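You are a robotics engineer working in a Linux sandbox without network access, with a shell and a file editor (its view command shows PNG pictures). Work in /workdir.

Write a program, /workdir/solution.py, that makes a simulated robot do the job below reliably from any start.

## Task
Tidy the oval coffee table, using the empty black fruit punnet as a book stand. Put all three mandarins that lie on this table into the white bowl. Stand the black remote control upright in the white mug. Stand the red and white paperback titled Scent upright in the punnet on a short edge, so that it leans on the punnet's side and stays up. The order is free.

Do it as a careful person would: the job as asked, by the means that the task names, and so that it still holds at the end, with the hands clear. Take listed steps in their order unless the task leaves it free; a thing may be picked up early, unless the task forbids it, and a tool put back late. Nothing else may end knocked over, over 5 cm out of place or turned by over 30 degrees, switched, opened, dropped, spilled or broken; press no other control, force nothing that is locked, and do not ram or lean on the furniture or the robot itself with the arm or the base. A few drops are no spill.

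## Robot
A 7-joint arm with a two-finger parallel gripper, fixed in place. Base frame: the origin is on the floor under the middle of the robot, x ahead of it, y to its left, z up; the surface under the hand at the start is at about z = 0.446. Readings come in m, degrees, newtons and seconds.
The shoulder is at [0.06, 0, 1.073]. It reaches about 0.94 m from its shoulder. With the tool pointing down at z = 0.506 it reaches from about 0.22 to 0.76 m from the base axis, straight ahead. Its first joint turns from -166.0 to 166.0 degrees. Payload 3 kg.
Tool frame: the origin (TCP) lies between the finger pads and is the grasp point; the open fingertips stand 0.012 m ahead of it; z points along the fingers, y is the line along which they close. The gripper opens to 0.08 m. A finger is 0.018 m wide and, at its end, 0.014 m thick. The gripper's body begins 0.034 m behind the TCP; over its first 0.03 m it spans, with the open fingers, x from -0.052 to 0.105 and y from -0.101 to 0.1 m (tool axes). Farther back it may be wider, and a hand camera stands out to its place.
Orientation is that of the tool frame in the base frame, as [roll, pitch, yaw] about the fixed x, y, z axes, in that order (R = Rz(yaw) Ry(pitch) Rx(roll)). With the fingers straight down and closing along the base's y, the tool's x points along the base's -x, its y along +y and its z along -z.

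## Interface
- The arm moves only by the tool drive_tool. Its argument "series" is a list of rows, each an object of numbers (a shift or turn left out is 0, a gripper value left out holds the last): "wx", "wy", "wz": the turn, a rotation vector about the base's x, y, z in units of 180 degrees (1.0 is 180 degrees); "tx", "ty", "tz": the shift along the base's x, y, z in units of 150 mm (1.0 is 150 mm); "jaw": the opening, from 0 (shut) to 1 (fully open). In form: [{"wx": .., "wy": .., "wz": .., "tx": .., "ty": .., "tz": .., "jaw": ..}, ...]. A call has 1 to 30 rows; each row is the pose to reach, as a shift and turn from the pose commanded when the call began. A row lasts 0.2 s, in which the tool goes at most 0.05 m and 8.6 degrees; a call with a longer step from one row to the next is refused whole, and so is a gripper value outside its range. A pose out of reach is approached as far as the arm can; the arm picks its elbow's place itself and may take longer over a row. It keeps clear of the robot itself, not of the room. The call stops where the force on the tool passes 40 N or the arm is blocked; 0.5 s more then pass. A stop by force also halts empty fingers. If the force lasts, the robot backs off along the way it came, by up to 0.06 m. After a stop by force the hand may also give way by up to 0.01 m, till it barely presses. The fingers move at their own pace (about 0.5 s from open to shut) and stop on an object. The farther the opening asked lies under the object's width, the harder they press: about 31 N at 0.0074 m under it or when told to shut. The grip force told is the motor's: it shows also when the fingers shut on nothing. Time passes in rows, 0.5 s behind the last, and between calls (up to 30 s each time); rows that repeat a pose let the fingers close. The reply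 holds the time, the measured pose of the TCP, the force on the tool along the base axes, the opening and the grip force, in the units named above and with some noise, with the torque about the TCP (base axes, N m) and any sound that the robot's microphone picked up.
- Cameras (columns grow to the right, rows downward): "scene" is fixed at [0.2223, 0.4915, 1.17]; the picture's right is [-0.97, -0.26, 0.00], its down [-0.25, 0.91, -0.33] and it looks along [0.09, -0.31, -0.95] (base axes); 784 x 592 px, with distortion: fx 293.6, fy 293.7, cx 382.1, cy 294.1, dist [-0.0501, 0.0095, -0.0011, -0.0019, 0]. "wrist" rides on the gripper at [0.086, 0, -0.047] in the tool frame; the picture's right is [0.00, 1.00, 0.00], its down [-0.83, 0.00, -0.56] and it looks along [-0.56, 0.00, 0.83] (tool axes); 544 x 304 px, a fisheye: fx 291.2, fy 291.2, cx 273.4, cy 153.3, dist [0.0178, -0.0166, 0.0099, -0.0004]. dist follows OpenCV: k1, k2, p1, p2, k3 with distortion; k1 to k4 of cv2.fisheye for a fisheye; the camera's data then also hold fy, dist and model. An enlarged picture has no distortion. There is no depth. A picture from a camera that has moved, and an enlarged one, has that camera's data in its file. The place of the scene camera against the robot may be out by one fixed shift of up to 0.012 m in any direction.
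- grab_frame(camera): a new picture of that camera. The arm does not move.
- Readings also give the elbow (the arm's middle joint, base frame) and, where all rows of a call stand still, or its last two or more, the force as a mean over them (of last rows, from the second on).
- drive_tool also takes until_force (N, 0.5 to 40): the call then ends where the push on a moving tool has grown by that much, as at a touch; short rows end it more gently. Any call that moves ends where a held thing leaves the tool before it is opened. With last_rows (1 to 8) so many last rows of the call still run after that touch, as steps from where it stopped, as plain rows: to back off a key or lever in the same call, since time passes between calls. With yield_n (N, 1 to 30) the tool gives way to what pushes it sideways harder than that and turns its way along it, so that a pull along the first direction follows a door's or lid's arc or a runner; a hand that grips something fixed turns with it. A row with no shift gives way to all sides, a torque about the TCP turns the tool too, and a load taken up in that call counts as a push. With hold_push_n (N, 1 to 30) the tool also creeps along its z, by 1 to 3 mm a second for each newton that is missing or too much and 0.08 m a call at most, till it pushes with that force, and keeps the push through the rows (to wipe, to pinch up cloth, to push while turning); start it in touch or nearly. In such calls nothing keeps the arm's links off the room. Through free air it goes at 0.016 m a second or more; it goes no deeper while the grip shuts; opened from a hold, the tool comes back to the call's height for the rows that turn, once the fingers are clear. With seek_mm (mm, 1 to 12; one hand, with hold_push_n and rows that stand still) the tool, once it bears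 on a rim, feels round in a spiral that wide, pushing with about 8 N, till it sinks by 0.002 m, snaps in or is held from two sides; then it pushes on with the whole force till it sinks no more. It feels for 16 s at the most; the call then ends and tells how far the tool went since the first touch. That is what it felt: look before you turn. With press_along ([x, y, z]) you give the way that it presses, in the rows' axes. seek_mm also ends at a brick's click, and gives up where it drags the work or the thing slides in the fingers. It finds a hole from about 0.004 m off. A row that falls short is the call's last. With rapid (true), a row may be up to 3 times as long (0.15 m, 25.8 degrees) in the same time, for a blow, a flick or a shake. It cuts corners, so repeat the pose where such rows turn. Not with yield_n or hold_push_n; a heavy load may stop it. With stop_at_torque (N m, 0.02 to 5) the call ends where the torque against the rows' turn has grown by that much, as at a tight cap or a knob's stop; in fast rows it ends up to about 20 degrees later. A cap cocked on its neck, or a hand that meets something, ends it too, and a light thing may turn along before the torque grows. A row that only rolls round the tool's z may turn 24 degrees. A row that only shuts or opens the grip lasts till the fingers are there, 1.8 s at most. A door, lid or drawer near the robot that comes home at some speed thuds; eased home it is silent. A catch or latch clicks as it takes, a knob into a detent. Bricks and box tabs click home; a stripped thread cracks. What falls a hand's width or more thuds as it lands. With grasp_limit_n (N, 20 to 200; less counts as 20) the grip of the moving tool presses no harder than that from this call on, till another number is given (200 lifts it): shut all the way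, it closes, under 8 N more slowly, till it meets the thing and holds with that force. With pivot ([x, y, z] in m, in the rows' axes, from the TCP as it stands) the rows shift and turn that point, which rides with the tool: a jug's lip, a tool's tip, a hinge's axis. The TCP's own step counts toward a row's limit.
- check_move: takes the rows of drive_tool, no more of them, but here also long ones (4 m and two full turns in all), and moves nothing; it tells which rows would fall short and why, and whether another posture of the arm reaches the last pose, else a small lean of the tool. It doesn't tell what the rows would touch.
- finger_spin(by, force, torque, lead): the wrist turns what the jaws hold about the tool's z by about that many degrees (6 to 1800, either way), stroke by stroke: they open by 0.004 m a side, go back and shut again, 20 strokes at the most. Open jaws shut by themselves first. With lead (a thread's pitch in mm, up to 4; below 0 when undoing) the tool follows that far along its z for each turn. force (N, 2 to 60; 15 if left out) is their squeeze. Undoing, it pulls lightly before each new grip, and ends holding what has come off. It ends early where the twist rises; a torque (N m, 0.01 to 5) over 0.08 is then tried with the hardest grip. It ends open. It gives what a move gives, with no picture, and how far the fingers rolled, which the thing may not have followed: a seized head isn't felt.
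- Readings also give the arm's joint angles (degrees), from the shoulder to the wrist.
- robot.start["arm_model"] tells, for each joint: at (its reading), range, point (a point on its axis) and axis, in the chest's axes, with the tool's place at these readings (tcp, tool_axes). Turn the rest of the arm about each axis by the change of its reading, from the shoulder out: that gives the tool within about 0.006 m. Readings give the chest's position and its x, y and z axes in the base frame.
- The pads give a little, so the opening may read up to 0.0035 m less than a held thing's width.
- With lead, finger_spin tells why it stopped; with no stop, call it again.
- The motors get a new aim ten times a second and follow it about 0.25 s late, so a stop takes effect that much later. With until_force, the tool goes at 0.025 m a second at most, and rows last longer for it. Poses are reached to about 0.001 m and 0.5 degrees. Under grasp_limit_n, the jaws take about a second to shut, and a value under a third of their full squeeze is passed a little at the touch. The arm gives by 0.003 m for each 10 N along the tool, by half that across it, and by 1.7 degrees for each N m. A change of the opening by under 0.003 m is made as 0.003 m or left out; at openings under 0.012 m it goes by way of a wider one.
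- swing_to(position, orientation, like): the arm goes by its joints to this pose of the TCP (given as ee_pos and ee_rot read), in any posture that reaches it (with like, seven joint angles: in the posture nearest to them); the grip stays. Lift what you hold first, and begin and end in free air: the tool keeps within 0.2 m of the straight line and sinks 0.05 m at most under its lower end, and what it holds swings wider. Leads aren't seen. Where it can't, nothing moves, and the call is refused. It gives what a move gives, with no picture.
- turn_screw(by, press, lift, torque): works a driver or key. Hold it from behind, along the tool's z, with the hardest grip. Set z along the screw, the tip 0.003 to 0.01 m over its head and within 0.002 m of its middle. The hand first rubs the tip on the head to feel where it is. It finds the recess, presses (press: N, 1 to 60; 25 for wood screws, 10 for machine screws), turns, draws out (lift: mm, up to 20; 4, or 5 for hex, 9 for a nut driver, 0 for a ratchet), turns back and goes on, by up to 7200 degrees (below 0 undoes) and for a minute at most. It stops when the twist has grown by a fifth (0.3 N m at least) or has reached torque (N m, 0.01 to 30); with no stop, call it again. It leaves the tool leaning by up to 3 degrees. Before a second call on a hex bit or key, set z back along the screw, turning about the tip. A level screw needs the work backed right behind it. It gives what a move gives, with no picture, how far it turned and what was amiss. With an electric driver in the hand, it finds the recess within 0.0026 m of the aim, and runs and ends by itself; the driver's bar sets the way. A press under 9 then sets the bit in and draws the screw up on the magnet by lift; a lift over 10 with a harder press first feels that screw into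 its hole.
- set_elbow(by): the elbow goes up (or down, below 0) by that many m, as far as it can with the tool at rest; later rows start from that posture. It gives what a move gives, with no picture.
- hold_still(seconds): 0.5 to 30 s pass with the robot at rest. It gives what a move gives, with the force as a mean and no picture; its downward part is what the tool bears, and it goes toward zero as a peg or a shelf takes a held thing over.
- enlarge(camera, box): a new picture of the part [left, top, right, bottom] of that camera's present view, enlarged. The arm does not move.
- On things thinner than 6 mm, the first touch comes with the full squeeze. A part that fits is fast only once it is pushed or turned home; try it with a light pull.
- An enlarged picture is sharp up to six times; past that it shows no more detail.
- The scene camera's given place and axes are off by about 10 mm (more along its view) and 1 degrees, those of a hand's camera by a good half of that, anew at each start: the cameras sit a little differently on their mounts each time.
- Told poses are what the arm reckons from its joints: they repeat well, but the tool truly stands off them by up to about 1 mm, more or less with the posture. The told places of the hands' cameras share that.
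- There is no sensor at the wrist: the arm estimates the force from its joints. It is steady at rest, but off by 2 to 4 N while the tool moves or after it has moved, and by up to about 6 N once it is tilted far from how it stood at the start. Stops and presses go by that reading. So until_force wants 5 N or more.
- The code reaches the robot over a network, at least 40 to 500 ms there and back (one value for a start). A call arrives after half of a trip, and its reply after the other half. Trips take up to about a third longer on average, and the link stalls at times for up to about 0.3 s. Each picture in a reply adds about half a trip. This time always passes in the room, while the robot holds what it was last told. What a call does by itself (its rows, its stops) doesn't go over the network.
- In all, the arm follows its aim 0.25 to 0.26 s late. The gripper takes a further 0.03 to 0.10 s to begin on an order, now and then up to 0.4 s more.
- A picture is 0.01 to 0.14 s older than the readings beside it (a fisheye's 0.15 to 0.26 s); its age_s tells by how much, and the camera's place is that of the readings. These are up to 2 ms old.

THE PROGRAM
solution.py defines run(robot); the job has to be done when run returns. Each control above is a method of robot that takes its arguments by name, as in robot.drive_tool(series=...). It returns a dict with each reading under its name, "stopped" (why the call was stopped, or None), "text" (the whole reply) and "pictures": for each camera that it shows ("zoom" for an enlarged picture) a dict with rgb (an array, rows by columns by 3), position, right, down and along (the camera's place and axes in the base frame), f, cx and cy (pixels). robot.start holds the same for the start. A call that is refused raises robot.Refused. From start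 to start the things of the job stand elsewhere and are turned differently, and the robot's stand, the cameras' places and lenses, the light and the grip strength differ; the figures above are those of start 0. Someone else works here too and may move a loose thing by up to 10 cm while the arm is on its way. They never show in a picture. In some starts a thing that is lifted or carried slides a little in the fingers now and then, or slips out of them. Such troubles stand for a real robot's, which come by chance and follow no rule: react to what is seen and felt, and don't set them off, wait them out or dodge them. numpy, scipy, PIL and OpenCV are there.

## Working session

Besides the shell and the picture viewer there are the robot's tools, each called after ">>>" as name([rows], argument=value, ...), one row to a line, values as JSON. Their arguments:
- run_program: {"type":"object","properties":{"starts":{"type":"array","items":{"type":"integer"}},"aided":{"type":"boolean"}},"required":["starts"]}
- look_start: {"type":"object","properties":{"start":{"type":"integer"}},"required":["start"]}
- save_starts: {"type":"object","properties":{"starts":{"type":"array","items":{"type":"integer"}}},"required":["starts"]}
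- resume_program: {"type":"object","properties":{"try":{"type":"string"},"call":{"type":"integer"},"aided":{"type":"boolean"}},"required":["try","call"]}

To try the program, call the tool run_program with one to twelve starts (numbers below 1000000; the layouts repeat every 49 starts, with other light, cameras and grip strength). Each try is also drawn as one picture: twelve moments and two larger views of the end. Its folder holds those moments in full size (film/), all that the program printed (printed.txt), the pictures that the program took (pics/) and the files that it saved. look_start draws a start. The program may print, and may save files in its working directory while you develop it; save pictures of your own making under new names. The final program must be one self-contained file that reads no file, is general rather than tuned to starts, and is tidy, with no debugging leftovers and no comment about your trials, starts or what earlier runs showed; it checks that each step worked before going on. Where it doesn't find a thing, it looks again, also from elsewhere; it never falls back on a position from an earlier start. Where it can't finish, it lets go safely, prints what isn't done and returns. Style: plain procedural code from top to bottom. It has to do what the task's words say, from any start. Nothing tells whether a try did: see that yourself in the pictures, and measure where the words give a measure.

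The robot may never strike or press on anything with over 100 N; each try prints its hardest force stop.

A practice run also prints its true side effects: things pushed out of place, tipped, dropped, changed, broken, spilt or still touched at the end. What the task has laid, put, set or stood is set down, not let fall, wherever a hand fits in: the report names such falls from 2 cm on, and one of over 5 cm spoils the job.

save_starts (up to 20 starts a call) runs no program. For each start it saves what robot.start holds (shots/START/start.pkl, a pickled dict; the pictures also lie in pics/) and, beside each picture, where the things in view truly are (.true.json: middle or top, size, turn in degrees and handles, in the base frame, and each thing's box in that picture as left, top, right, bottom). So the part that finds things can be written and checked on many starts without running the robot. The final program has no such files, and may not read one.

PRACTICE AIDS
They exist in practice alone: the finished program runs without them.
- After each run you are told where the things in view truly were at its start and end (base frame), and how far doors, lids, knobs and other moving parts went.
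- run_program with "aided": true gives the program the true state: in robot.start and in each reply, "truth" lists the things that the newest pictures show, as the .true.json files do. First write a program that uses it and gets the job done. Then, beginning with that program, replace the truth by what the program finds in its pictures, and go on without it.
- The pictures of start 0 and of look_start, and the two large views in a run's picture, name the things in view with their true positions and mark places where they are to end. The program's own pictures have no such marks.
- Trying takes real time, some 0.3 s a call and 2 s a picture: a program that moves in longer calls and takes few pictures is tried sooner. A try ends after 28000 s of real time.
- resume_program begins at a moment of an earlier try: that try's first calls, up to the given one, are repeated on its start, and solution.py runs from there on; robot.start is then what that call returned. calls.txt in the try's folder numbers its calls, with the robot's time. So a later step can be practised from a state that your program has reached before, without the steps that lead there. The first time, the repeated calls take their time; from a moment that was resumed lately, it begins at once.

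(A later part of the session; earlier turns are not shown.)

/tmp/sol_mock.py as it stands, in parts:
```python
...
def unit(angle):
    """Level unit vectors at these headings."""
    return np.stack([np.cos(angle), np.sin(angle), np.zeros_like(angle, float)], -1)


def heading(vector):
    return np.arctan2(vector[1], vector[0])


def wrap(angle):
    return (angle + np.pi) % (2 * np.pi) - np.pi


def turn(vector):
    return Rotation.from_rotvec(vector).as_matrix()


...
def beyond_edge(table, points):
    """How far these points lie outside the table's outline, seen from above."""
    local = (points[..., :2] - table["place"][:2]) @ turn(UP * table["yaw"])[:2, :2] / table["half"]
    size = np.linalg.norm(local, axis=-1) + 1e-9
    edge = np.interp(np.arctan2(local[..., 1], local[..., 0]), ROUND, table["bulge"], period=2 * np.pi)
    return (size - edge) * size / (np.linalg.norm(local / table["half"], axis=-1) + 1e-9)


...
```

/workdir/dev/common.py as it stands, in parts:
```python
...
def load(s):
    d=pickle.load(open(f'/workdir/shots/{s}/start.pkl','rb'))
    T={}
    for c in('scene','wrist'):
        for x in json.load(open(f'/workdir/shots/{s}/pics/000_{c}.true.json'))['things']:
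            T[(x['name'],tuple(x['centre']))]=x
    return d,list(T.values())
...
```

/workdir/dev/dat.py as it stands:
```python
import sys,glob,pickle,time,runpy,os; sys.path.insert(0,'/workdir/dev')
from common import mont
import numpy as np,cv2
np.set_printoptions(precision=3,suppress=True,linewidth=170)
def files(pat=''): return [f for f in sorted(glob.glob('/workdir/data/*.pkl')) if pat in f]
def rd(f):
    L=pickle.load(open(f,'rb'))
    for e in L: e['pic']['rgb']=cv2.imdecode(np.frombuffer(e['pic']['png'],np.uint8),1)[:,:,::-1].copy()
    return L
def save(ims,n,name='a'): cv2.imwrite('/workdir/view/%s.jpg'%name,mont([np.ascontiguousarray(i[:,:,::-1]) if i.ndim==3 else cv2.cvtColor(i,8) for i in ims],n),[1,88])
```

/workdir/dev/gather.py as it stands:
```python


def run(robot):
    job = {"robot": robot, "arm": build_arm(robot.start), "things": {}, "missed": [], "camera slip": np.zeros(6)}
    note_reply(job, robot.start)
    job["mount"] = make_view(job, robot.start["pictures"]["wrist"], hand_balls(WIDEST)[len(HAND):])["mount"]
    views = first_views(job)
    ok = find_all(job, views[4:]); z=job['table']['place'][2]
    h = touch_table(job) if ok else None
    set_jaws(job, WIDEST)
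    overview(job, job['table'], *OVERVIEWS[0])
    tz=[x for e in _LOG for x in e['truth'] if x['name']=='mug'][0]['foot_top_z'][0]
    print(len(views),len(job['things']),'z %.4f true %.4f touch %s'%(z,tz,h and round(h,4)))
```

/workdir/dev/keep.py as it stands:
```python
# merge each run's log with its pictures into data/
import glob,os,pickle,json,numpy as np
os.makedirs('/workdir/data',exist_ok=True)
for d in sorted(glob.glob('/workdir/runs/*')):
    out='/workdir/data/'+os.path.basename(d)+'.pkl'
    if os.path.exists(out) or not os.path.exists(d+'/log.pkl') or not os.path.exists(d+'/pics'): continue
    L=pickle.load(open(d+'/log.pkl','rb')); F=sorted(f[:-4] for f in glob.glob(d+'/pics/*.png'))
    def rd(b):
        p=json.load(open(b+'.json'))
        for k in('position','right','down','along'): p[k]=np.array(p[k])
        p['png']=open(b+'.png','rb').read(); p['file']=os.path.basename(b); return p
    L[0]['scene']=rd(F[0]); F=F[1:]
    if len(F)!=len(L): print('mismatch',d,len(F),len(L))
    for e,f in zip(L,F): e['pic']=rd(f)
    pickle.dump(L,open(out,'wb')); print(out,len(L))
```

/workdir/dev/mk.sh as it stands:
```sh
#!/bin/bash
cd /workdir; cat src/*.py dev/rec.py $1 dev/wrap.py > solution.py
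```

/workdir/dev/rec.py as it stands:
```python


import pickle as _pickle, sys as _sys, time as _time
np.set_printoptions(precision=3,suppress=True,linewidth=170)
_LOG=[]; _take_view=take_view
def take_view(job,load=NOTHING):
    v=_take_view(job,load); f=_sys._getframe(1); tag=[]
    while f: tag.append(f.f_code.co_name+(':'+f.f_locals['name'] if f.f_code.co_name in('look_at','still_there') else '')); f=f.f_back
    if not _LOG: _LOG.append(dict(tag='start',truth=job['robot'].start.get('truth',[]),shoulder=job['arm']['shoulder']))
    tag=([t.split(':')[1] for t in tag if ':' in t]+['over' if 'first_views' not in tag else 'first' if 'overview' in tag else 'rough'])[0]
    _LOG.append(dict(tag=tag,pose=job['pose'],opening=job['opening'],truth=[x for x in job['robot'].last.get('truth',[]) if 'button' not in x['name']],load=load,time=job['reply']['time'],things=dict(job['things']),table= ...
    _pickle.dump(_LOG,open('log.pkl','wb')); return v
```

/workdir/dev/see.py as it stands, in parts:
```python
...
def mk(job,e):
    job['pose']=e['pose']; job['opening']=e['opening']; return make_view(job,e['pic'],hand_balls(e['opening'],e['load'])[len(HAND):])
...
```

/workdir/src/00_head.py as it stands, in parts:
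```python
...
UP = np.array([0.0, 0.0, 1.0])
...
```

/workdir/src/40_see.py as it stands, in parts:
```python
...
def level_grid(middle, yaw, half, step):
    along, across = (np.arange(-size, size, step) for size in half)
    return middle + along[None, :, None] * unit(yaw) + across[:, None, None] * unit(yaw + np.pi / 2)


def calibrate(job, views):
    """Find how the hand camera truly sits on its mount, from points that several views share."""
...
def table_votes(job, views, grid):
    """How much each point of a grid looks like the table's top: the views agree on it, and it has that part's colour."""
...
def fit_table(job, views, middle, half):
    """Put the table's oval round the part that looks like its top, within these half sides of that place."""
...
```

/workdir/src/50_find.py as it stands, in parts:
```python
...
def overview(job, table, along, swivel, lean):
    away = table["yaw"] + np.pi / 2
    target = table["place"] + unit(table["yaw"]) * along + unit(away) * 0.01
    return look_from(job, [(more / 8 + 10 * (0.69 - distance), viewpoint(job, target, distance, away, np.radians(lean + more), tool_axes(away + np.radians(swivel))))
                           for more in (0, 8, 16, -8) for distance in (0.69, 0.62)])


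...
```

View /workdir/view/a.jpg

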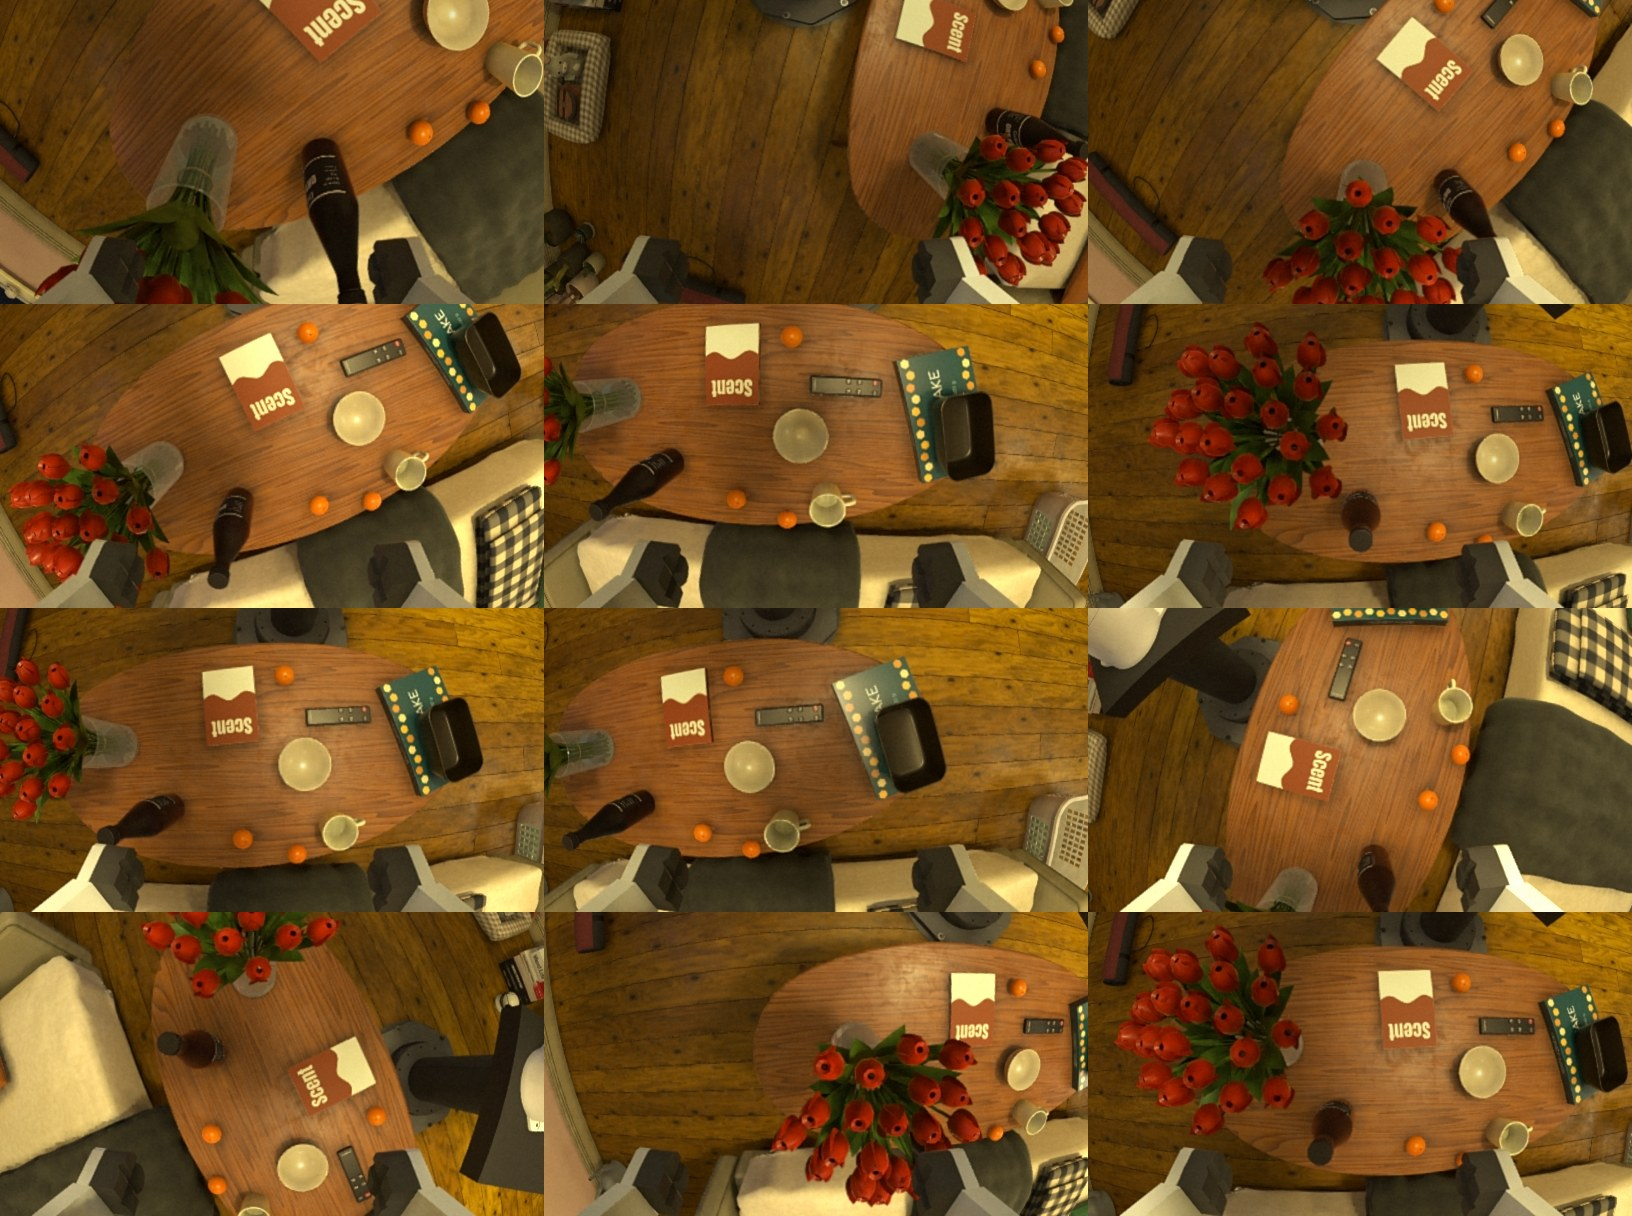

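```bash
cd /workdir; sed -i 's/unit(away) \* 0.01$/unit(away) * 0.025/' src/50_find.py; bash dev/mk.sh dev/gather.py
```

```text
(no output)
```

>>> run_program(starts=[3,10,31,37,49,51,52,55,993,999,1006,1013], aided=true)

```text
start 3: the program ran to its end; ended at 97 s after 47 calls; force stops 0; side effects: none; picture: runs/027_start3/film.png
truly, at the start (base frame, m): mandarin middle [0.619, 0.459, 0.465], turned -120.0 degrees; rice bowl middle [0.437, 0.336, 0.473], turned -124.0 degrees; mandarin middle [0.669, 0.332, 0.465], turned -68.0 degrees; television remote middle [0.29, 0.333, 0.454], turned 42.0 degrees; mug middle [0.497, 0.497, 0.491], turned 144.0 degrees; paperback middle [0.432, 0.109, 0.453], turned -137.0 degrees; fruit punnet middle [0.177, 0.577, 0.531], turned -124.0 degrees; mandarin middle [0.295, 0.169, 0.465], turned -132.0 degrees; cake box middle [0.165, 0.542, 0.466], turned -120.0 degrees; remote mute button middle [0.255, 0.388, 0.465], slid to -0.0 (shut 0.0, open 0.002); remote power button middle [0.238, 0.374, 0.465], slid to -0.0 (shut 0.0, open 0.002); remote channel up button middle [0.279, 0.362, 0.465], slid to -0.0 (shut 0.0, open 0.002); remote volume up button middle [0.263, 0.347, 0.465], slid to -0.0 (shut 0.0, open 0.002); remote channel down button middle [0.295, 0.344, 0.465], slid to -0.0 (shut 0.0, open 0.002); remote volume down button middle [0.279, 0.329, 0.465], slid to -0.0 (shut 0.0, open 0.002)
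truly, at the end (base frame, m): mandarin middle [0.619, 0.459, 0.465], turned -120.0 degrees; rice bowl middle [0.437, 0.336, 0.473], turned -124.0 degrees; mandarin middle [0.669, 0.332, 0.465], turned -68.0 degrees; television remote middle [0.29, 0.333, 0.454], turned 42.0 degrees; mug middle [0.497, 0.497, 0.491], turned 144.0 degrees; paperback middle [0.432, 0.109, 0.453], turned -137.0 degrees; fruit punnet middle [0.177, 0.577, 0.531], turned -124.0 degrees; mandarin middle [0.295, 0.169, 0.465], turned -132.0 degrees; bottle cap middle [0.729, 0.142, 0.754], turned 11.0 degrees; tied tulip bunch middle [0.713, -0.058, 0.662], turned -139.0 degrees
truly, parts that move: remote mute button slides from 0 (shut) to 2 (open) mm: -0 at the start, -0 to -0 on the way, -0 at the end; remote power button slides from 0 (shut) to 2 (open) mm: -0 at the start, -0 to -0 on the way, -0 at the end; remote channel up button slides from 0 (shut) to 2 (open) mm: -0 at the start, -0 to -0 on the way, -0 at the end; remote volume up button slides from 0 (shut) to 2 (open) mm: -0 at the start, -0 to -0 on the way, -0 at the end; remote channel down button slides from 0 (shut) to 2 (open) mm: -0 at the start, -0 to -0 on the way, -0 at the end; remote volume down button slides from 0 (shut) to 2 (open) mm: -0 at the start, -0 to -0 on the way, -0 at the end
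10 12 z 0.4460 true 0.4450 touch 0.4457 cpu 19

start 10: the program ran to its end; ended at 91 s after 45 calls; force stops 0; side effects: none; picture: runs/027_start10/film.png
truly, at the start (base frame, m): mandarin middle [0.646, 0.038, 0.469], turned 161.0 degrees; rice bowl middle [0.685, 0.19, 0.477], turned 175.0 degrees; mandarin middle [0.775, 0.082, 0.469], turned -144.0 degrees; television remote middle [0.465, 0.338, 0.458], turned -177.0 degrees; mug middle [0.723, 0.356, 0.495], turned 81.0 degrees; paperback middle [0.375, 0.14, 0.457], turned 155.0 degrees; fruit punnet middle [0.555, 0.621, 0.535], turned -170.0 degrees; mandarin middle [0.355, 0.381, 0.469], turned -71.0 degrees; remote power button middle [0.48, 0.274, 0.468], slid to -0.0 (shut 0.0, open 0.002); remote mute button middle [0.458, 0.273, 0.468], slid to -0.0 (shut 0.0, open 0.002); remote volume up button middle [0.478, 0.31, 0.468], slid to -0.0 (shut 0.0, open 0.002); remote channel up button middle [0.456, 0.309, 0.468], slid to -0.0 (shut 0.0, open 0.002); remote volume down button middle [0.476, 0.334, 0.468], slid to -0.0 (shut 0.0, open 0.002); remote channel down button middle [0.454, 0.333, 0.468], slid to -0.0 (shut 0.0, open 0.002); bottle cap middle [0.623, -0.078, 0.758], turned -35.0 degrees
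truly, at the end (base frame, m): mandarin middle [0.646, 0.038, 0.469], turned 161.0 degrees; rice bowl middle [0.685, 0.19, 0.477], turned 175.0 degrees; mandarin middle [0.775, 0.082, 0.469], turned -144.0 degrees; television remote middle [0.465, 0.338, 0.458], turned -177.0 degrees; mug middle [0.723, 0.356, 0.495], turned 81.0 degrees; paperback middle [0.375, 0.14, 0.457], turned 155.0 degrees; fruit punnet middle [0.555, 0.621, 0.535], turned -170.0 degrees; mandarin middle [0.355, 0.381, 0.469], turned -71.0 degrees; bottle cap middle [0.623, -0.078, 0.758], turned -35.0 degrees; tied tulip bunch middle [0.468, -0.205, 0.666], turned 175.0 degrees
truly, parts that move: remote power button slides from 0 (shut) to 2 (open) mm: -0 at the start, -0 to -0 on the way, -0 at the end; remote mute button slides from 0 (shut) to 2 (open) mm: -0 at the start, -0 to -0 on the way, -0 at the end; remote volume up button slides from 0 (shut) to 2 (open) mm: -0 at the start, -0 to -0 on the way, -0 at the end; remote channel up button slides from 0 (shut) to 2 (open) mm: -0 at the start, -0 to -0 on the way, -0 at the end; remote volume down button slides from 0 (shut) to 2 (open) mm: -0 at the start, -0 to -0 on the way, -0 at the end; remote channel down button slides from 0 (shut) to 2 (open) mm: -0 at the start, -0 to -0 on the way, -0 at the end
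10 12 z 0.4500 true 0.4490 touch 0.4493 cpu 18

start 31: the program ran to its end; ended at 98 s after 49 calls; force stops 0; side effects: none; picture: runs/027_start31/film.png
truly, at the start (base frame, m): mandarin middle [0.625, 0.337, 0.472], turned 22.0 degrees; rice bowl middle [0.559, 0.459, 0.48], turned -26.0 degrees; mandarin middle [0.378, 0.301, 0.472], turned -102.0 degrees; television remote middle [0.299, 0.394, 0.461], turned -59.0 degrees; mug middle [0.393, 0.537, 0.498], turned 52.0 degrees; paperback middle [0.461, 0.083, 0.46], turned -119.0 degrees; fruit punnet middle [0.113, 0.588, 0.538], turned -117.0 degrees; mandarin middle [0.446, 0.335, 0.472], turned -33.0 degrees; remote channel down button middle [0.308, 0.386, 0.472], slid to -0.0 (shut 0.0, open 0.002); remote channel up button middle [0.329, 0.399, 0.472], slid to -0.0 (shut 0.0, open 0.002); remote volume down button middle [0.297, 0.405, 0.472], slid to -0.0 (shut 0.0, open 0.002); remote mute button middle [0.36, 0.417, 0.472], slid to -0.0 (shut 0.0, open 0.002); remote volume up button middle [0.318, 0.418, 0.472], slid to -0.0 (shut 0.0, open 0.002); remote power button middle [0.349, 0.436, 0.472], slid to -0.0 (shut 0.0, open 0.002); bottle cap middle [0.709, 0.217, 0.761], turned 17.0 degrees
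truly, at the end (base frame, m): mandarin middle [0.625, 0.337, 0.472], turned 22.0 degrees; rice bowl middle [0.559, 0.459, 0.48], turned -26.0 degrees; mandarin middle [0.378, 0.301, 0.472], turned -102.0 degrees; television remote middle [0.299, 0.394, 0.461], turned -59.0 degrees; mug middle [0.393, 0.537, 0.498], turned 52.0 degrees; paperback middle [0.461, 0.083, 0.46], turned -119.0 degrees; fruit punnet middle [0.113, 0.588, 0.538], turned -117.0 degrees; mandarin middle [0.446, 0.335, 0.472], turned -33.0 degrees; bottle cap middle [0.709, 0.217, 0.761], turned 17.0 degrees; tied tulip bunch middle [0.715, 0.016, 0.669], turned -133.0 degrees
truly, parts that move: remote channel down button slides from 0 (shut) to 2 (open) mm: -0 at the start, -0 to -0 on the way, -0 at the end; remote channel up button slides from 0 (shut) to 2 (open) mm: -0 at the start, -0 to -0 on the way, -0 at the end; remote volume down button slides from 0 (shut) to 2 (open) mm: -0 at the start, -0 to -0 on the way, -0 at the end; remote mute button slides from 0 (shut) to 2 (open) mm: -0 at the start, -0 to -0 on the way, -0 at the end; remote volume up button slides from 0 (shut) to 2 (open) mm: -0 at the start, -0 to -0 on the way, -0 at the end; remote power button slides from 0 (shut) to 2 (open) mm: -0 at the start, -0 to -0 on the way, -0 at the end
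10 12 z 0.4530 true 0.4520 touch 0.4534 cpu 19

start 37: the program ran to its end; ended at 54 s after 35 calls; force stops 0; side effects: none; picture: runs/027_start37/film.png
truly, at the start (base frame, m): mandarin middle [0.646, -0.043, 0.479], turned 124.0 degrees; rice bowl middle [0.667, -0.201, 0.487], turned 162.0 degrees; mandarin middle [0.495, -0.106, 0.479], turned 20.0 degrees; television remote middle [0.401, 0.033, 0.468], turned 21.0 degrees; mug middle [0.706, 0.103, 0.505], turned -36.0 degrees; paperback middle [0.477, -0.233, 0.467], turned -180.0 degrees; fruit punnet middle [0.608, 0.335, 0.545], turned -165.0 degrees; mandarin middle [0.551, 0.117, 0.479], turned 105.0 degrees; cake box middle [0.575, 0.316, 0.48], turned -160.0 degrees; remote mute button middle [0.388, 0.096, 0.479], slid to -0.0 (shut 0.0, open 0.002); remote power button middle [0.368, 0.088, 0.479], slid to -0.0 (shut 0.0, open 0.002)
truly, at the end (base frame, m): mandarin middle [0.646, -0.043, 0.479], turned 124.0 degrees; rice bowl middle [0.667, -0.201, 0.487], turned 162.0 degrees; mandarin middle [0.495, -0.106, 0.479], turned 20.0 degrees; television remote middle [0.401, 0.033, 0.468], turned 21.0 degrees; mug middle [0.706, 0.103, 0.505], turned -36.0 degrees; paperback middle [0.477, -0.233, 0.467], turned -180.0 degrees; fruit punnet middle [0.608, 0.335, 0.545], turned -165.0 degrees; mandarin middle [0.551, 0.117, 0.479], turned 105.0 degrees
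truly, parts that move: remote mute button slides from 0 (shut) to 2 (open) mm: -0 at the start, -0 to -0 on the way, -0 at the end; remote power button slides from 0 (shut) to 2 (open) mm: -0 at the start, -0 to -0 on the way, -0 at the end
9 3 z 0.4470 true 0.4590 touch None cpu 16

start 49: the program ran to its end; ended at 87 s after 47 calls; force stops 0; side effects: none; picture: runs/027_start49/film.png
truly, at the start (base frame, m): mandarin middle [0.54, 0.415, 0.466], turned -87.0 degrees; rice bowl middle [0.654, 0.48, 0.474], turned 178.0 degrees; mandarin middle [0.684, 0.311, 0.466], turned 148.0 degrees; television remote middle [0.448, 0.444, 0.454], turned 134.0 degrees; mug middle [0.531, 0.609, 0.492], turned 61.0 degrees; paperback middle [0.506, 0.204, 0.454], turned 92.0 degrees; fruit punnet middle [0.197, 0.654, 0.532], turned -116.0 degrees; mandarin middle [0.335, 0.328, 0.466], turned -127.0 degrees; cake box middle [0.189, 0.617, 0.467], turned -112.0 degrees; remote mute button middle [0.395, 0.407, 0.465], slid to -0.0 (shut 0.0, open 0.002); remote channel up button middle [0.421, 0.432, 0.465], slid to -0.0 (shut 0.0, open 0.002); remote power button middle [0.41, 0.391, 0.465], slid to -0.0 (shut 0.0, open 0.002); remote channel down button middle [0.438, 0.449, 0.465], slid to -0.0 (shut 0.0, open 0.002); remote volume up button middle [0.436, 0.417, 0.465], slid to -0.0 (shut 0.0, open 0.002); remote volume down button middle [0.453, 0.433, 0.465], slid to -0.0 (shut 0.0, open 0.002)
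truly, at the end (base frame, m): mandarin middle [0.54, 0.415, 0.466], turned -87.0 degrees; rice bowl middle [0.654, 0.48, 0.474], turned 178.0 degrees; mandarin middle [0.684, 0.311, 0.466], turned 148.0 degrees; television remote middle [0.448, 0.444, 0.454], turned 134.0 degrees; mug middle [0.531, 0.609, 0.492], turned 61.0 degrees; paperback middle [0.506, 0.204, 0.454], turned 92.0 degrees; fruit punnet middle [0.197, 0.654, 0.532], turned -116.0 degrees; mandarin middle [0.335, 0.328, 0.466], turned -127.0 degrees; bottle cap middle [0.803, 0.299, 0.754], turned 19.0 degrees; tied tulip bunch middle [0.815, 0.099, 0.663], turned -131.0 degrees
truly, parts that move: remote mute button slides from 0 (shut) to 2 (open) mm: -0 at the start, -0 to -0 on the way, -0 at the end; remote channel up button slides from 0 (shut) to 2 (open) mm: -0 at the start, -0 to -0 on the way, -0 at the end; remote power button slides from 0 (shut) to 2 (open) mm: -0 at the start, -0 to -0 on the way, -0 at the end; remote channel down button slides from 0 (shut) to 2 (open) mm: -0 at the start, -0 to -0 on the way, -0 at the end; remote volume up button slides from 0 (shut) to 2 (open) mm: -0 at the start, -0 to -0 on the way, -0 at the end; remote volume down button slides from 0 (shut) to 2 (open) mm: -0 at the start, -0 to -0 on the way, -0 at the end
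10 12 z 0.4470 true 0.4460 touch 0.4463 cpu 19

start 51: the program ran to its end; ended at 97 s after 47 calls; force stops 0; side effects: none; picture: runs/027_start51/film.png
truly, at the start (base frame, m): mandarin middle [0.667, 0.188, 0.472], turned 98.0 degrees; rice bowl middle [0.784, 0.057, 0.48], turned 168.0 degrees; mandarin middle [0.566, 0.146, 0.472], turned 8.0 degrees; television remote middle [0.508, 0.283, 0.46], turned -17.0 degrees; mug middle [0.777, 0.306, 0.498], turned -64.0 degrees; paperback middle [0.479, -0.041, 0.46], turned -163.0 degrees; fruit punnet middle [0.564, 0.564, 0.538], turned -159.0 degrees; mandarin middle [0.385, 0.307, 0.472], turned 68.0 degrees; remote volume down button middle [0.498, 0.29, 0.471], slid to -0.0 (shut 0.0, open 0.002); remote channel down button middle [0.519, 0.283, 0.471], slid to -0.0 (shut 0.0, open 0.002); remote volume up button middle [0.505, 0.313, 0.471], slid to -0.0 (shut 0.0, open 0.002); remote channel up button middle [0.526, 0.306, 0.471], slid to -0.0 (shut 0.0, open 0.002); remote power button middle [0.516, 0.347, 0.471], slid to -0.0 (shut 0.0, open 0.002); remote mute button middle [0.537, 0.341, 0.471], slid to -0.0 (shut 0.0, open 0.002)
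truly, at the end (base frame, m): mandarin middle [0.667, 0.188, 0.472], turned 98.0 degrees; rice bowl middle [0.784, 0.057, 0.48], turned 168.0 degrees; mandarin middle [0.566, 0.146, 0.472], turned 8.0 degrees; television remote middle [0.508, 0.283, 0.46], turned -17.0 degrees; mug middle [0.777, 0.306, 0.498], turned -64.0 degrees; paperback middle [0.479, -0.041, 0.46], turned -163.0 degrees; fruit punnet middle [0.564, 0.564, 0.538], turned -159.0 degrees; mandarin middle [0.385, 0.307, 0.472], turned 68.0 degrees; bottle cap middle [0.763, -0.109, 0.76], turned -24.0 degrees; tied tulip bunch middle [0.634, -0.264, 0.668], turned -174.0 degrees
truly, parts that move: remote volume down button slides from 0 (shut) to 2 (open) mm: -0 at the start, -0 to -0 on the way, -0 at the end; remote channel down button slides from 0 (shut) to 2 (open) mm: -0 at the start, -0 to -0 on the way, -0 at the end; remote volume up button slides from 0 (shut) to 2 (open) mm: -0 at the start, -0 to -0 on the way, -0 at the end; remote channel up button slides from 0 (shut) to 2 (open) mm: -0 at the start, -0 to -0 on the way, -0 at the end; remote power button slides from 0 (shut) to 2 (open) mm: -0 at the start, -0 to -0 on the way, -0 at the end; remote mute button slides from 0 (shut) to 2 (open) mm: -0 at the start, -0 to -0 on the way, -0 at the end
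10 12 z 0.4505 true 0.4520 touch 0.4518 cpu 18

start 52: the program ran to its end; ended at 75 s after 45 calls; force stops 0; side effects: none; picture: runs/027_start52/film.png
truly, at the start (base frame, m): mandarin middle [0.619, 0.459, 0.465], turned -120.0 degrees; rice bowl middle [0.437, 0.336, 0.473], turned -124.0 degrees; mandarin middle [0.669, 0.332, 0.465], turned -68.0 degrees; television remote middle [0.29, 0.333, 0.454], turned 42.0 degrees; mug middle [0.497, 0.497, 0.491], turned 144.0 degrees; paperback middle [0.432, 0.109, 0.453], turned -137.0 degrees; fruit punnet middle [0.177, 0.577, 0.531], turned -124.0 degrees; mandarin middle [0.295, 0.169, 0.465], turned -132.0 degrees; remote power button middle [0.238, 0.374, 0.465], slid to -0.0 (shut 0.0, open 0.002); remote mute button middle [0.255, 0.388, 0.465], slid to -0.0 (shut 0.0, open 0.002); cake box middle [0.165, 0.542, 0.466], turned -120.0 degrees; remote volume up button middle [0.263, 0.347, 0.465], slid to -0.0 (shut 0.0, open 0.002); remote channel up button middle [0.279, 0.362, 0.465], slid to -0.0 (shut 0.0, open 0.002); remote volume down button middle [0.279, 0.329, 0.465], slid to -0.0 (shut 0.0, open 0.002); remote channel down button middle [0.295, 0.344, 0.465], slid to -0.0 (shut 0.0, open 0.002)
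truly, at the end (base frame, m): mandarin middle [0.619, 0.459, 0.465], turned -120.0 degrees; rice bowl middle [0.437, 0.336, 0.473], turned -124.0 degrees; mandarin middle [0.669, 0.332, 0.465], turned -68.0 degrees; television remote middle [0.29, 0.333, 0.454], turned 42.0 degrees; mug middle [0.497, 0.497, 0.491], turned 144.0 degrees; paperback middle [0.432, 0.109, 0.453], turned -137.0 degrees; fruit punnet middle [0.177, 0.577, 0.531], turned -124.0 degrees; mandarin middle [0.295, 0.169, 0.465], turned -132.0 degrees; bottle cap middle [0.729, 0.142, 0.754], turned 11.0 degrees; tied tulip bunch middle [0.713, -0.058, 0.662], turned -139.0 degrees
truly, parts that move: remote power button slides from 0 (shut) to 2 (open) mm: -0 at the start, -0 to -0 on the way, -0 at the end; remote mute button slides from 0 (shut) to 2 (open) mm: -0 at the start, -0 to -0 on the way, -0 at the end; remote volume up button slides from 0 (shut) to 2 (open) mm: -0 at the start, -0 to -0 on the way, -0 at the end; remote channel up button slides from 0 (shut) to 2 (open) mm: -0 at the start, -0 to -0 on the way, -0 at the end; remote volume down button slides from 0 (shut) to 2 (open) mm: -0 at the start, -0 to -0 on the way, -0 at the end; remote channel down button slides from 0 (shut) to 2 (open) mm: -0 at the start, -0 to -0 on the way, -0 at the end
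9 12 z 0.4465 true 0.4450 touch 0.4455 cpu 16

start 55: the program ran to its end; ended at 104 s after 48 calls; force stops 0; side effects: none; picture: runs/027_start55/film.png
truly, at the start (base frame, m): mandarin middle [0.658, 0.036, 0.468], turned 143.0 degrees; rice bowl middle [0.781, 0.135, 0.476], turned -87.0 degrees; mandarin middle [0.556, 0.215, 0.468], turned -141.0 degrees; television remote middle [0.528, 0.382, 0.456], turned 78.0 degrees; mug middle [0.722, 0.351, 0.494], turned -162.0 degrees; paperback middle [0.49, 0.058, 0.456], turned -149.0 degrees; fruit punnet middle [0.603, 0.589, 0.534], turned -168.0 degrees; mandarin middle [0.466, 0.233, 0.468], turned -103.0 degrees
truly, at the end (base frame, m): mandarin middle [0.658, 0.036, 0.468], turned 143.0 degrees; rice bowl middle [0.781, 0.135, 0.476], turned -87.0 degrees; mandarin middle [0.556, 0.215, 0.468], turned -141.0 degrees; television remote middle [0.528, 0.382, 0.456], turned 78.0 degrees; mug middle [0.722, 0.351, 0.494], turned -162.0 degrees; paperback middle [0.49, 0.058, 0.456], turned -149.0 degrees; fruit punnet middle [0.603, 0.589, 0.534], turned -168.0 degrees; mandarin middle [0.466, 0.233, 0.468], turned -103.0 degrees; bottle cap middle [0.692, -0.108, 0.756], turned -34.0 degrees; tied tulip bunch middle [0.54, -0.24, 0.665], turned 176.0 degrees
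truly, parts that move: remote volume down button slides from 0 (shut) to 2 (open) mm: -0 at the start, -0 to -0 on the way, -0 at the end; remote volume up button slides from 0 (shut) to 2 (open) mm: -0 at the start, -0 to -0 on the way, -0 at the end; remote power button slides from 0 (shut) to 2 (open) mm: -0 at the start, -0 to -0 on the way, -0 at the end; remote channel down button slides from 0 (shut) to 2 (open) mm: -0 at the start, -0 to -0 on the way, -0 at the end; remote channel up button slides from 0 (shut) to 2 (open) mm: -0 at the start, -0 to -0 on the way, -0 at the end; remote mute button slides from 0 (shut) to 2 (open) mm: -0 at the start, -0 to -0 on the way, -0 at the end
10 12 z 0.4475 true 0.4480 touch 0.4484 cpu 18

start 993: the program ran to its end; ended at 83 s after 48 calls; force stops 0; side effects: none; picture: runs/027_start993/film.png
truly, at the start (base frame, m): mandarin middle [0.638, 0.361, 0.462], turned -92.0 degrees; rice bowl middle [0.626, 0.54, 0.47], turned -144.0 degrees; mandarin middle [0.472, 0.37, 0.462], turned 153.0 degrees; television remote middle [0.333, 0.435, 0.45], turned 31.0 degrees; mug middle [0.464, 0.648, 0.488], turned -39.0 degrees; paperback middle [0.513, 0.109, 0.45], turned 51.0 degrees; fruit punnet middle [0.167, 0.65, 0.528], turned -115.0 degrees; mandarin middle [0.526, 0.278, 0.462], turned 23.0 degrees; remote power button middle [0.291, 0.485, 0.461], slid to -0.0 (shut 0.0, open 0.002); cake box middle [0.16, 0.613, 0.463], turned -111.0 degrees; remote mute button middle [0.31, 0.496, 0.461], slid to -0.0 (shut 0.0, open 0.002); remote volume up button middle [0.309, 0.454, 0.461], slid to -0.0 (shut 0.0, open 0.002)
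truly, at the end (base frame, m): mandarin middle [0.638, 0.361, 0.462], turned -92.0 degrees; rice bowl middle [0.626, 0.54, 0.47], turned -144.0 degrees; mandarin middle [0.472, 0.37, 0.462], turned 153.0 degrees; television remote middle [0.333, 0.435, 0.45], turned 31.0 degrees; mug middle [0.464, 0.648, 0.488], turned -39.0 degrees; paperback middle [0.513, 0.109, 0.45], turned 51.0 degrees; fruit punnet middle [0.167, 0.65, 0.528], turned -115.0 degrees; mandarin middle [0.526, 0.278, 0.462], turned 23.0 degrees; bottle cap middle [0.78, 0.307, 0.75], turned 20.0 degrees; tied tulip bunch middle [0.796, 0.106, 0.658], turned -130.0 degrees
truly, parts that move: remote power button slides from 0 (shut) to 2 (open) mm: -0 at the start, -0 to -0 on the way, -0 at the end; remote mute button slides from 0 (shut) to 2 (open) mm: -0 at the start, -0 to -0 on the way, -0 at the end; remote volume up button slides from 0 (shut) to 2 (open) mm: -0 at the start, -0 to -0 on the way, -0 at the end; remote channel down button slides from 0 (shut) to 2 (open) mm: -0 at the start, -0 to -0 on the way, -0 at the end; remote channel up button slides from 0 (shut) to 2 (open) mm: -0 at the start, -0 to -0 on the way, -0 at the end; remote volume down button slides from 0 (shut) to 2 (open) mm: -0 at the start, -0 to -0 on the way, -0 at the end
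10 12 z 0.4425 true 0.4420 touch 0.4417 cpu 18

start 999: the program ran to its end; ended at 78 s after 44 calls; force stops 0; side effects: none; picture: runs/027_start999/film.png
truly, at the start (base frame, m): mandarin middle [0.611, 0.331, 0.465], turned 23.0 degrees; rice bowl middle [0.717, 0.44, 0.473], turned -68.0 degrees; mandarin middle [0.676, 0.271, 0.465], turned -55.0 degrees; television remote middle [0.396, 0.437, 0.453], turned 46.0 degrees; mug middle [0.51, 0.567, 0.491], turned -139.0 degrees; paperback middle [0.377, 0.22, 0.453], turned 158.0 degrees; fruit punnet middle [0.232, 0.654, 0.531], turned -124.0 degrees; mandarin middle [0.51, 0.297, 0.465], turned -136.0 degrees; bottle cap middle [0.782, 0.218, 0.753], turned 11.0 degrees; tied tulip bunch middle [0.766, 0.017, 0.661], turned -139.0 degrees; wine bottle middle [0.782, 0.218, 0.601], turned 11.0 degrees; remote volume down button middle [0.385, 0.432, 0.464], slid to -0.0 (shut 0.0, open 0.002); remote channel down button middle [0.401, 0.448, 0.464], slid to -0.0 (shut 0.0, open 0.002); remote volume up button middle [0.368, 0.448, 0.464], slid to -0.0 (shut 0.0, open 0.002); remote channel up button middle [0.383, 0.464, 0.464], slid to -0.0 (shut 0.0, open 0.002)
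truly, at the end (base frame, m): mandarin middle [0.611, 0.331, 0.465], turned 23.0 degrees; rice bowl middle [0.717, 0.44, 0.473], turned -68.0 degrees; mandarin middle [0.676, 0.271, 0.465], turned -55.0 degrees; television remote middle [0.396, 0.437, 0.453], turned 46.0 degrees; mug middle [0.51, 0.567, 0.491], turned -139.0 degrees; paperback middle [0.377, 0.22, 0.453], turned 158.0 degrees; fruit punnet middle [0.232, 0.654, 0.531], turned -124.0 degrees; mandarin middle [0.51, 0.297, 0.465], turned -136.0 degrees; bottle cap middle [0.782, 0.218, 0.753], turned 11.0 degrees; tied tulip bunch middle [0.766, 0.017, 0.661], turned -139.0 degrees; wine bottle middle [0.782, 0.218, 0.601], turned 11.0 degrees
truly, parts that move: remote volume down button slides from 0 (shut) to 2 (open) mm: -0 at the start, -0 to -0 on the way, -0 at the end; remote channel down button slides from 0 (shut) to 2 (open) mm: -0 at the start, -0 to -0 on the way, -0 at the end; remote volume up button slides from 0 (shut) to 2 (open) mm: -0 at the start, -0 to -0 on the way, -0 at the end; remote channel up button slides from 0 (shut) to 2 (open) mm: -0 at the start, -0 to -0 on the way, -0 at the end; remote power button slides from 0 (shut) to 2 (open) mm: -0 at the start, -0 to -0 on the way, -0 at the end; remote mute button slides from 0 (shut) to 2 (open) mm: -0 at the start, -0 to -0 on the way, -0 at the end
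10 12 z 0.4455 true 0.4450 touch 0.4445 cpu 18

start 1006: the program ran to its end; ended at 95 s after 46 calls; force stops 0; side effects: none; picture: runs/027_start1006/film.png
truly, at the start (base frame, m): mandarin middle [0.509, 0.271, 0.465], turned 179.0 degrees; rice bowl middle [0.593, 0.417, 0.473], turned -56.0 degrees; mandarin middle [0.739, 0.355, 0.465], turned -170.0 degrees; television remote middle [0.285, 0.227, 0.453], turned 60.0 degrees; mug middle [0.419, 0.545, 0.491], turned 139.0 degrees; paperback middle [0.563, 0.062, 0.453], turned -126.0 degrees; fruit punnet middle [0.158, 0.522, 0.531], turned -117.0 degrees; mandarin middle [0.315, 0.045, 0.465], turned 27.0 degrees; cake box middle [0.15, 0.485, 0.466], turned -113.0 degrees; remote mute button middle [0.235, 0.268, 0.464], slid to -0.0 (shut 0.0, open 0.002); remote power button middle [0.224, 0.249, 0.464], slid to -0.0 (shut 0.0, open 0.002)
truly, at the end (base frame, m): mandarin middle [0.509, 0.271, 0.465], turned 179.0 degrees; rice bowl middle [0.593, 0.417, 0.473], turned -56.0 degrees; mandarin middle [0.739, 0.355, 0.465], turned -170.0 degrees; television remote middle [0.285, 0.227, 0.453], turned 60.0 degrees; mug middle [0.419, 0.545, 0.491], turned 139.0 degrees; paperback middle [0.563, 0.062, 0.453], turned -126.0 degrees; fruit punnet middle [0.158, 0.522, 0.531], turned -117.0 degrees; mandarin middle [0.315, 0.045, 0.465], turned 27.0 degrees; bottle cap middle [0.759, 0.158, 0.753], turned 18.0 degrees; tied tulip bunch middle [0.768, -0.042, 0.661], turned -132.0 degrees
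truly, parts that move: remote mute button slides from 0 (shut) to 2 (open) mm: -0 at the start, -0 to -0 on the way, -0 at the end; remote power button slides from 0 (shut) to 2 (open) mm: -0 at the start, -0 to -0 on the way, -0 at the end; remote channel down button slides from 0 (shut) to 2 (open) mm: -0 at the start, -0 to -0 on the way, -0 at the end; remote volume down button slides from 0 (shut) to 2 (open) mm: -0 at the start, -0 to -0 on the way, -0 at the end; remote channel up button slides from 0 (shut) to 2 (open) mm: -0 at the start, -0 to -0 on the way, -0 at the end; remote volume up button slides from 0 (shut) to 2 (open) mm: -0 at the start, -0 to -0 on the way, -0 at the end
9 12 z 0.4455 true 0.4450 touch 0.4454 cpu 16

start 1013: the program ran to its end; ended at 77 s after 45 calls; force stops 0; side effects: none; picture: runs/027_start1013/film.png
truly, at the start (base frame, m): mandarin middle [0.737, 0.101, 0.474], turned 55.0 degrees; rice bowl middle [0.702, 0.243, 0.482], turned -73.0 degrees; mandarin middle [0.554, 0.203, 0.474], turned -161.0 degrees; television remote middle [0.44, 0.299, 0.462], turned 66.0 degrees; mug middle [0.684, 0.408, 0.5], turned 86.0 degrees; paperback middle [0.422, 0.122, 0.462], turned -93.0 degrees; fruit punnet middle [0.467, 0.685, 0.54], turned -162.0 degrees; mandarin middle [0.295, 0.409, 0.474], turned -27.0 degrees; bottle cap middle [0.631, 0.002, 0.762], turned -27.0 degrees; wine bottle middle [0.631, 0.002, 0.61], turned -27.0 degrees; tied tulip bunch middle [0.495, -0.145, 0.671], turned -177.0 degrees; flower vase middle [0.471, -0.139, 0.552], turned -177.0 degrees
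truly, at the end (base frame, m): mandarin middle [0.737, 0.101, 0.474], turned 55.0 degrees; rice bowl middle [0.702, 0.243, 0.482], turned -73.0 degrees; mandarin middle [0.554, 0.203, 0.474], turned -161.0 degrees; television remote middle [0.44, 0.299, 0.462], turned 66.0 degrees; mug middle [0.684, 0.408, 0.5], turned 86.0 degrees; paperback middle [0.422, 0.122, 0.462], turned -93.0 degrees; fruit punnet middle [0.467, 0.685, 0.54], turned -162.0 degrees; mandarin middle [0.295, 0.409, 0.474], turned -27.0 degrees; bottle cap middle [0.631, 0.002, 0.762], turned -27.0 degrees; tied tulip bunch middle [0.495, -0.145, 0.671], turned -177.0 degrees
truly, parts that move: remote channel down button slides from 0 (shut) to 2 (open) mm: -0 at the start, -0 to -0 on the way, -0 at the end; remote channel up button slides from 0 (shut) to 2 (open) mm: -0 at the start, -0 to -0 on the way, -0 at the end; remote volume down button slides from 0 (shut) to 2 (open) mm: -0 at the start, -0 to -0 on the way, -0 at the end; remote volume up button slides from 0 (shut) to 2 (open) mm: -0 at the start, -0 to -0 on the way, -0 at the end; remote mute button slides from 0 (shut) to 2 (open) mm: -0 at the start, -0 to -0 on the way, -0 at the end; remote power button slides from 0 (shut) to 2 (open) mm: -0 at the start, -0 to -0 on the way, -0 at the end
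10 12 z 0.4555 true 0.4540 touch 0.4543 cpu 18
```

```bash
cd /workdir; python dev/keep.py >/dev/null; cat >> dev/see.py <<'E'
def ref_table(L):
    T=[x for e in L for x in e['truth'] if 'yaw' in x]; p=[x for x in T if x['name']=='fruit punnet'][0]; c=np.array(p['centre']); a=np.radians(p['yaw']+71)
    return dict(place=c-UP*0.086+unit(a)*0.495+unit(a+np.pi/2)*0.038,yaw=a+0.08,half=np.array([0.585,0.29]),bulge=pickle.load(open(files('020')[0],'rb'))[0]['table']['bulge'])
def newjob(L): return {'camera slip':np.zeros(6),'things':{},'arm':dict(shoulder=np.array([0.06,0,1.073]))}
def terr(job,t): return np.append((job['table']['place']-t['place'])@turn(UP*t['yaw'])*1000,np.degrees(wrap(job['table']['yaw']-t['yaw']))).round().astype(int)
E
cat > /tmp/v.py <<'E'
exec(open('/workdir/dev/see.py').read())
ims=[]
for f in files('026')+files('027'):
    L=rd(f); t=ref_table(L); job=newjob(L); V=[mk(job,e) for e in L if e['tag']=='rough']; calibrate(job,V); s0=job['camera slip']*1000
    a=heading(np.mean([v['pose'][0] for v in V],0)-job['arm']['shoulder']); mid=np.array([0.06,0,0.446])+unit(a)*0.4
    fit_table(job,V,mid,(0.7,0.95)); e0=terr(job,t); n=len(V)
    def pic():
        g=level_grid(mid,a,(0.6,0.95),0.004); g[...,2]=job['table']['place'][2]; im=cv2.applyColorMap(np.uint8(np.clip(table_votes(job,V,g)*130,0,255)),cv2.COLORMAP_JET)[...,::-1].copy(); im[np.abs(beyond_edge(t,g))<0.004]=255; im[np.abs(beyond_edge(job['table'],g))<0.004]=0
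        ims.append(cv2.resize(im,None,fx=0.55,fy=0.55,interpolation=cv2.INTER_AREA))
    pic(); V+=[mk(job,e) for e in L if e['tag']=='first']; calibrate(job,V); fit_table(job,V,job['table']['place'],(0.6,0.7)); pic()
    print(f[-8:-4],n,len(V),s0.round(),e0,(job['camera slip']*1000).round(),terr(job,t))
save(ims,10)
E
python /tmp/v.py
```

```text
t983 4 10 [ 3. 10. -2. -5. -4.  2.] [64  3 24 -3] [-6.  9.  2. -6. -4.  7.] [14 -1  3 -1]
t985 4 10 [ 1.  4.  1.  1. -5. -1.] [  6  -5 -10  -5] [ 5.  6. -8.  3. -5. -4.] [10 -6  1 -2]
rt10 4 10 [ 4.  9. -5. -3. -2. -1.] [-71   1  20   6] [-5.  4.  0. -8. -3. 11.] [-14   4   1   2]
1006 3 9 [-2.  1. -0. 20. -2.  4.] [-11  12   4   4] [-2.  2.  2. 20. -4.  2.] [25 -5  1  0]
1013 4 10 [-3. -0.  6. -5.  9. -2.] [-40  14  -7   5] [  4.   2.   0.  -4.   6. -13.] [11 -3  2  1]
art3 4 10 [ 2.  9. -7. -8. -1.  5.] [-38  -3  24   3] [ -4.   7.   0. -11.  -6.   6.] [15 -3  1 -3]
rt31 4 10 [-2.  0.  3.  6. -9. -3.] [15  1  3 -3] [  0.  -0.   3.   6. -12.  -1.] [ 3 -8  1 -1]
rt37 4 9 [-117.    5.   -1.   -2.   -8.    2.] [-904 -436  -39  111] [ 6.  5. -4. -1. -8.  2.] [-650 -289  -12   51]
rt49 4 10 [-6. -2. 10. -4. -0.  7.] [ 12 -18  10  -1] [-9.  2. -2. -1. -4. -3.] [ 9 -4  1 -1]
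rt51 4 10 [  4.   0. -67.  -7.   1.   3.] [116   3  36 -20] [-2.  4.  1. -4. -0. -4.] [ 9 -1 -1 -1]
rt52 3 9 [ -0.   1.   0.  -5.   4. -13.] [-5  6  3  0] [-1. -2. -2. -8.  4. -3.] [22 -2  2 -1]
rt55 4 10 [  7.  -6. -11.  -7.  -6.  -2.] [-47   1  20   3] [-2. -3. -1. -4. -6. -9.] [10 -6  0  0]
t993 4 10 [ -2.  25.  -2.  22.  -2. -70.] [ 24   5 -11   9] [ 5. -2. -4. -1. -3. -4.] [24 -7  1 -1]
t999 4 10 [-2.  2. -7. -6.  4.  8.] [ -1 -10   6  -1] [-1.  5. -0. -4.  3. -0.] [-9 -8  1 -2]
```

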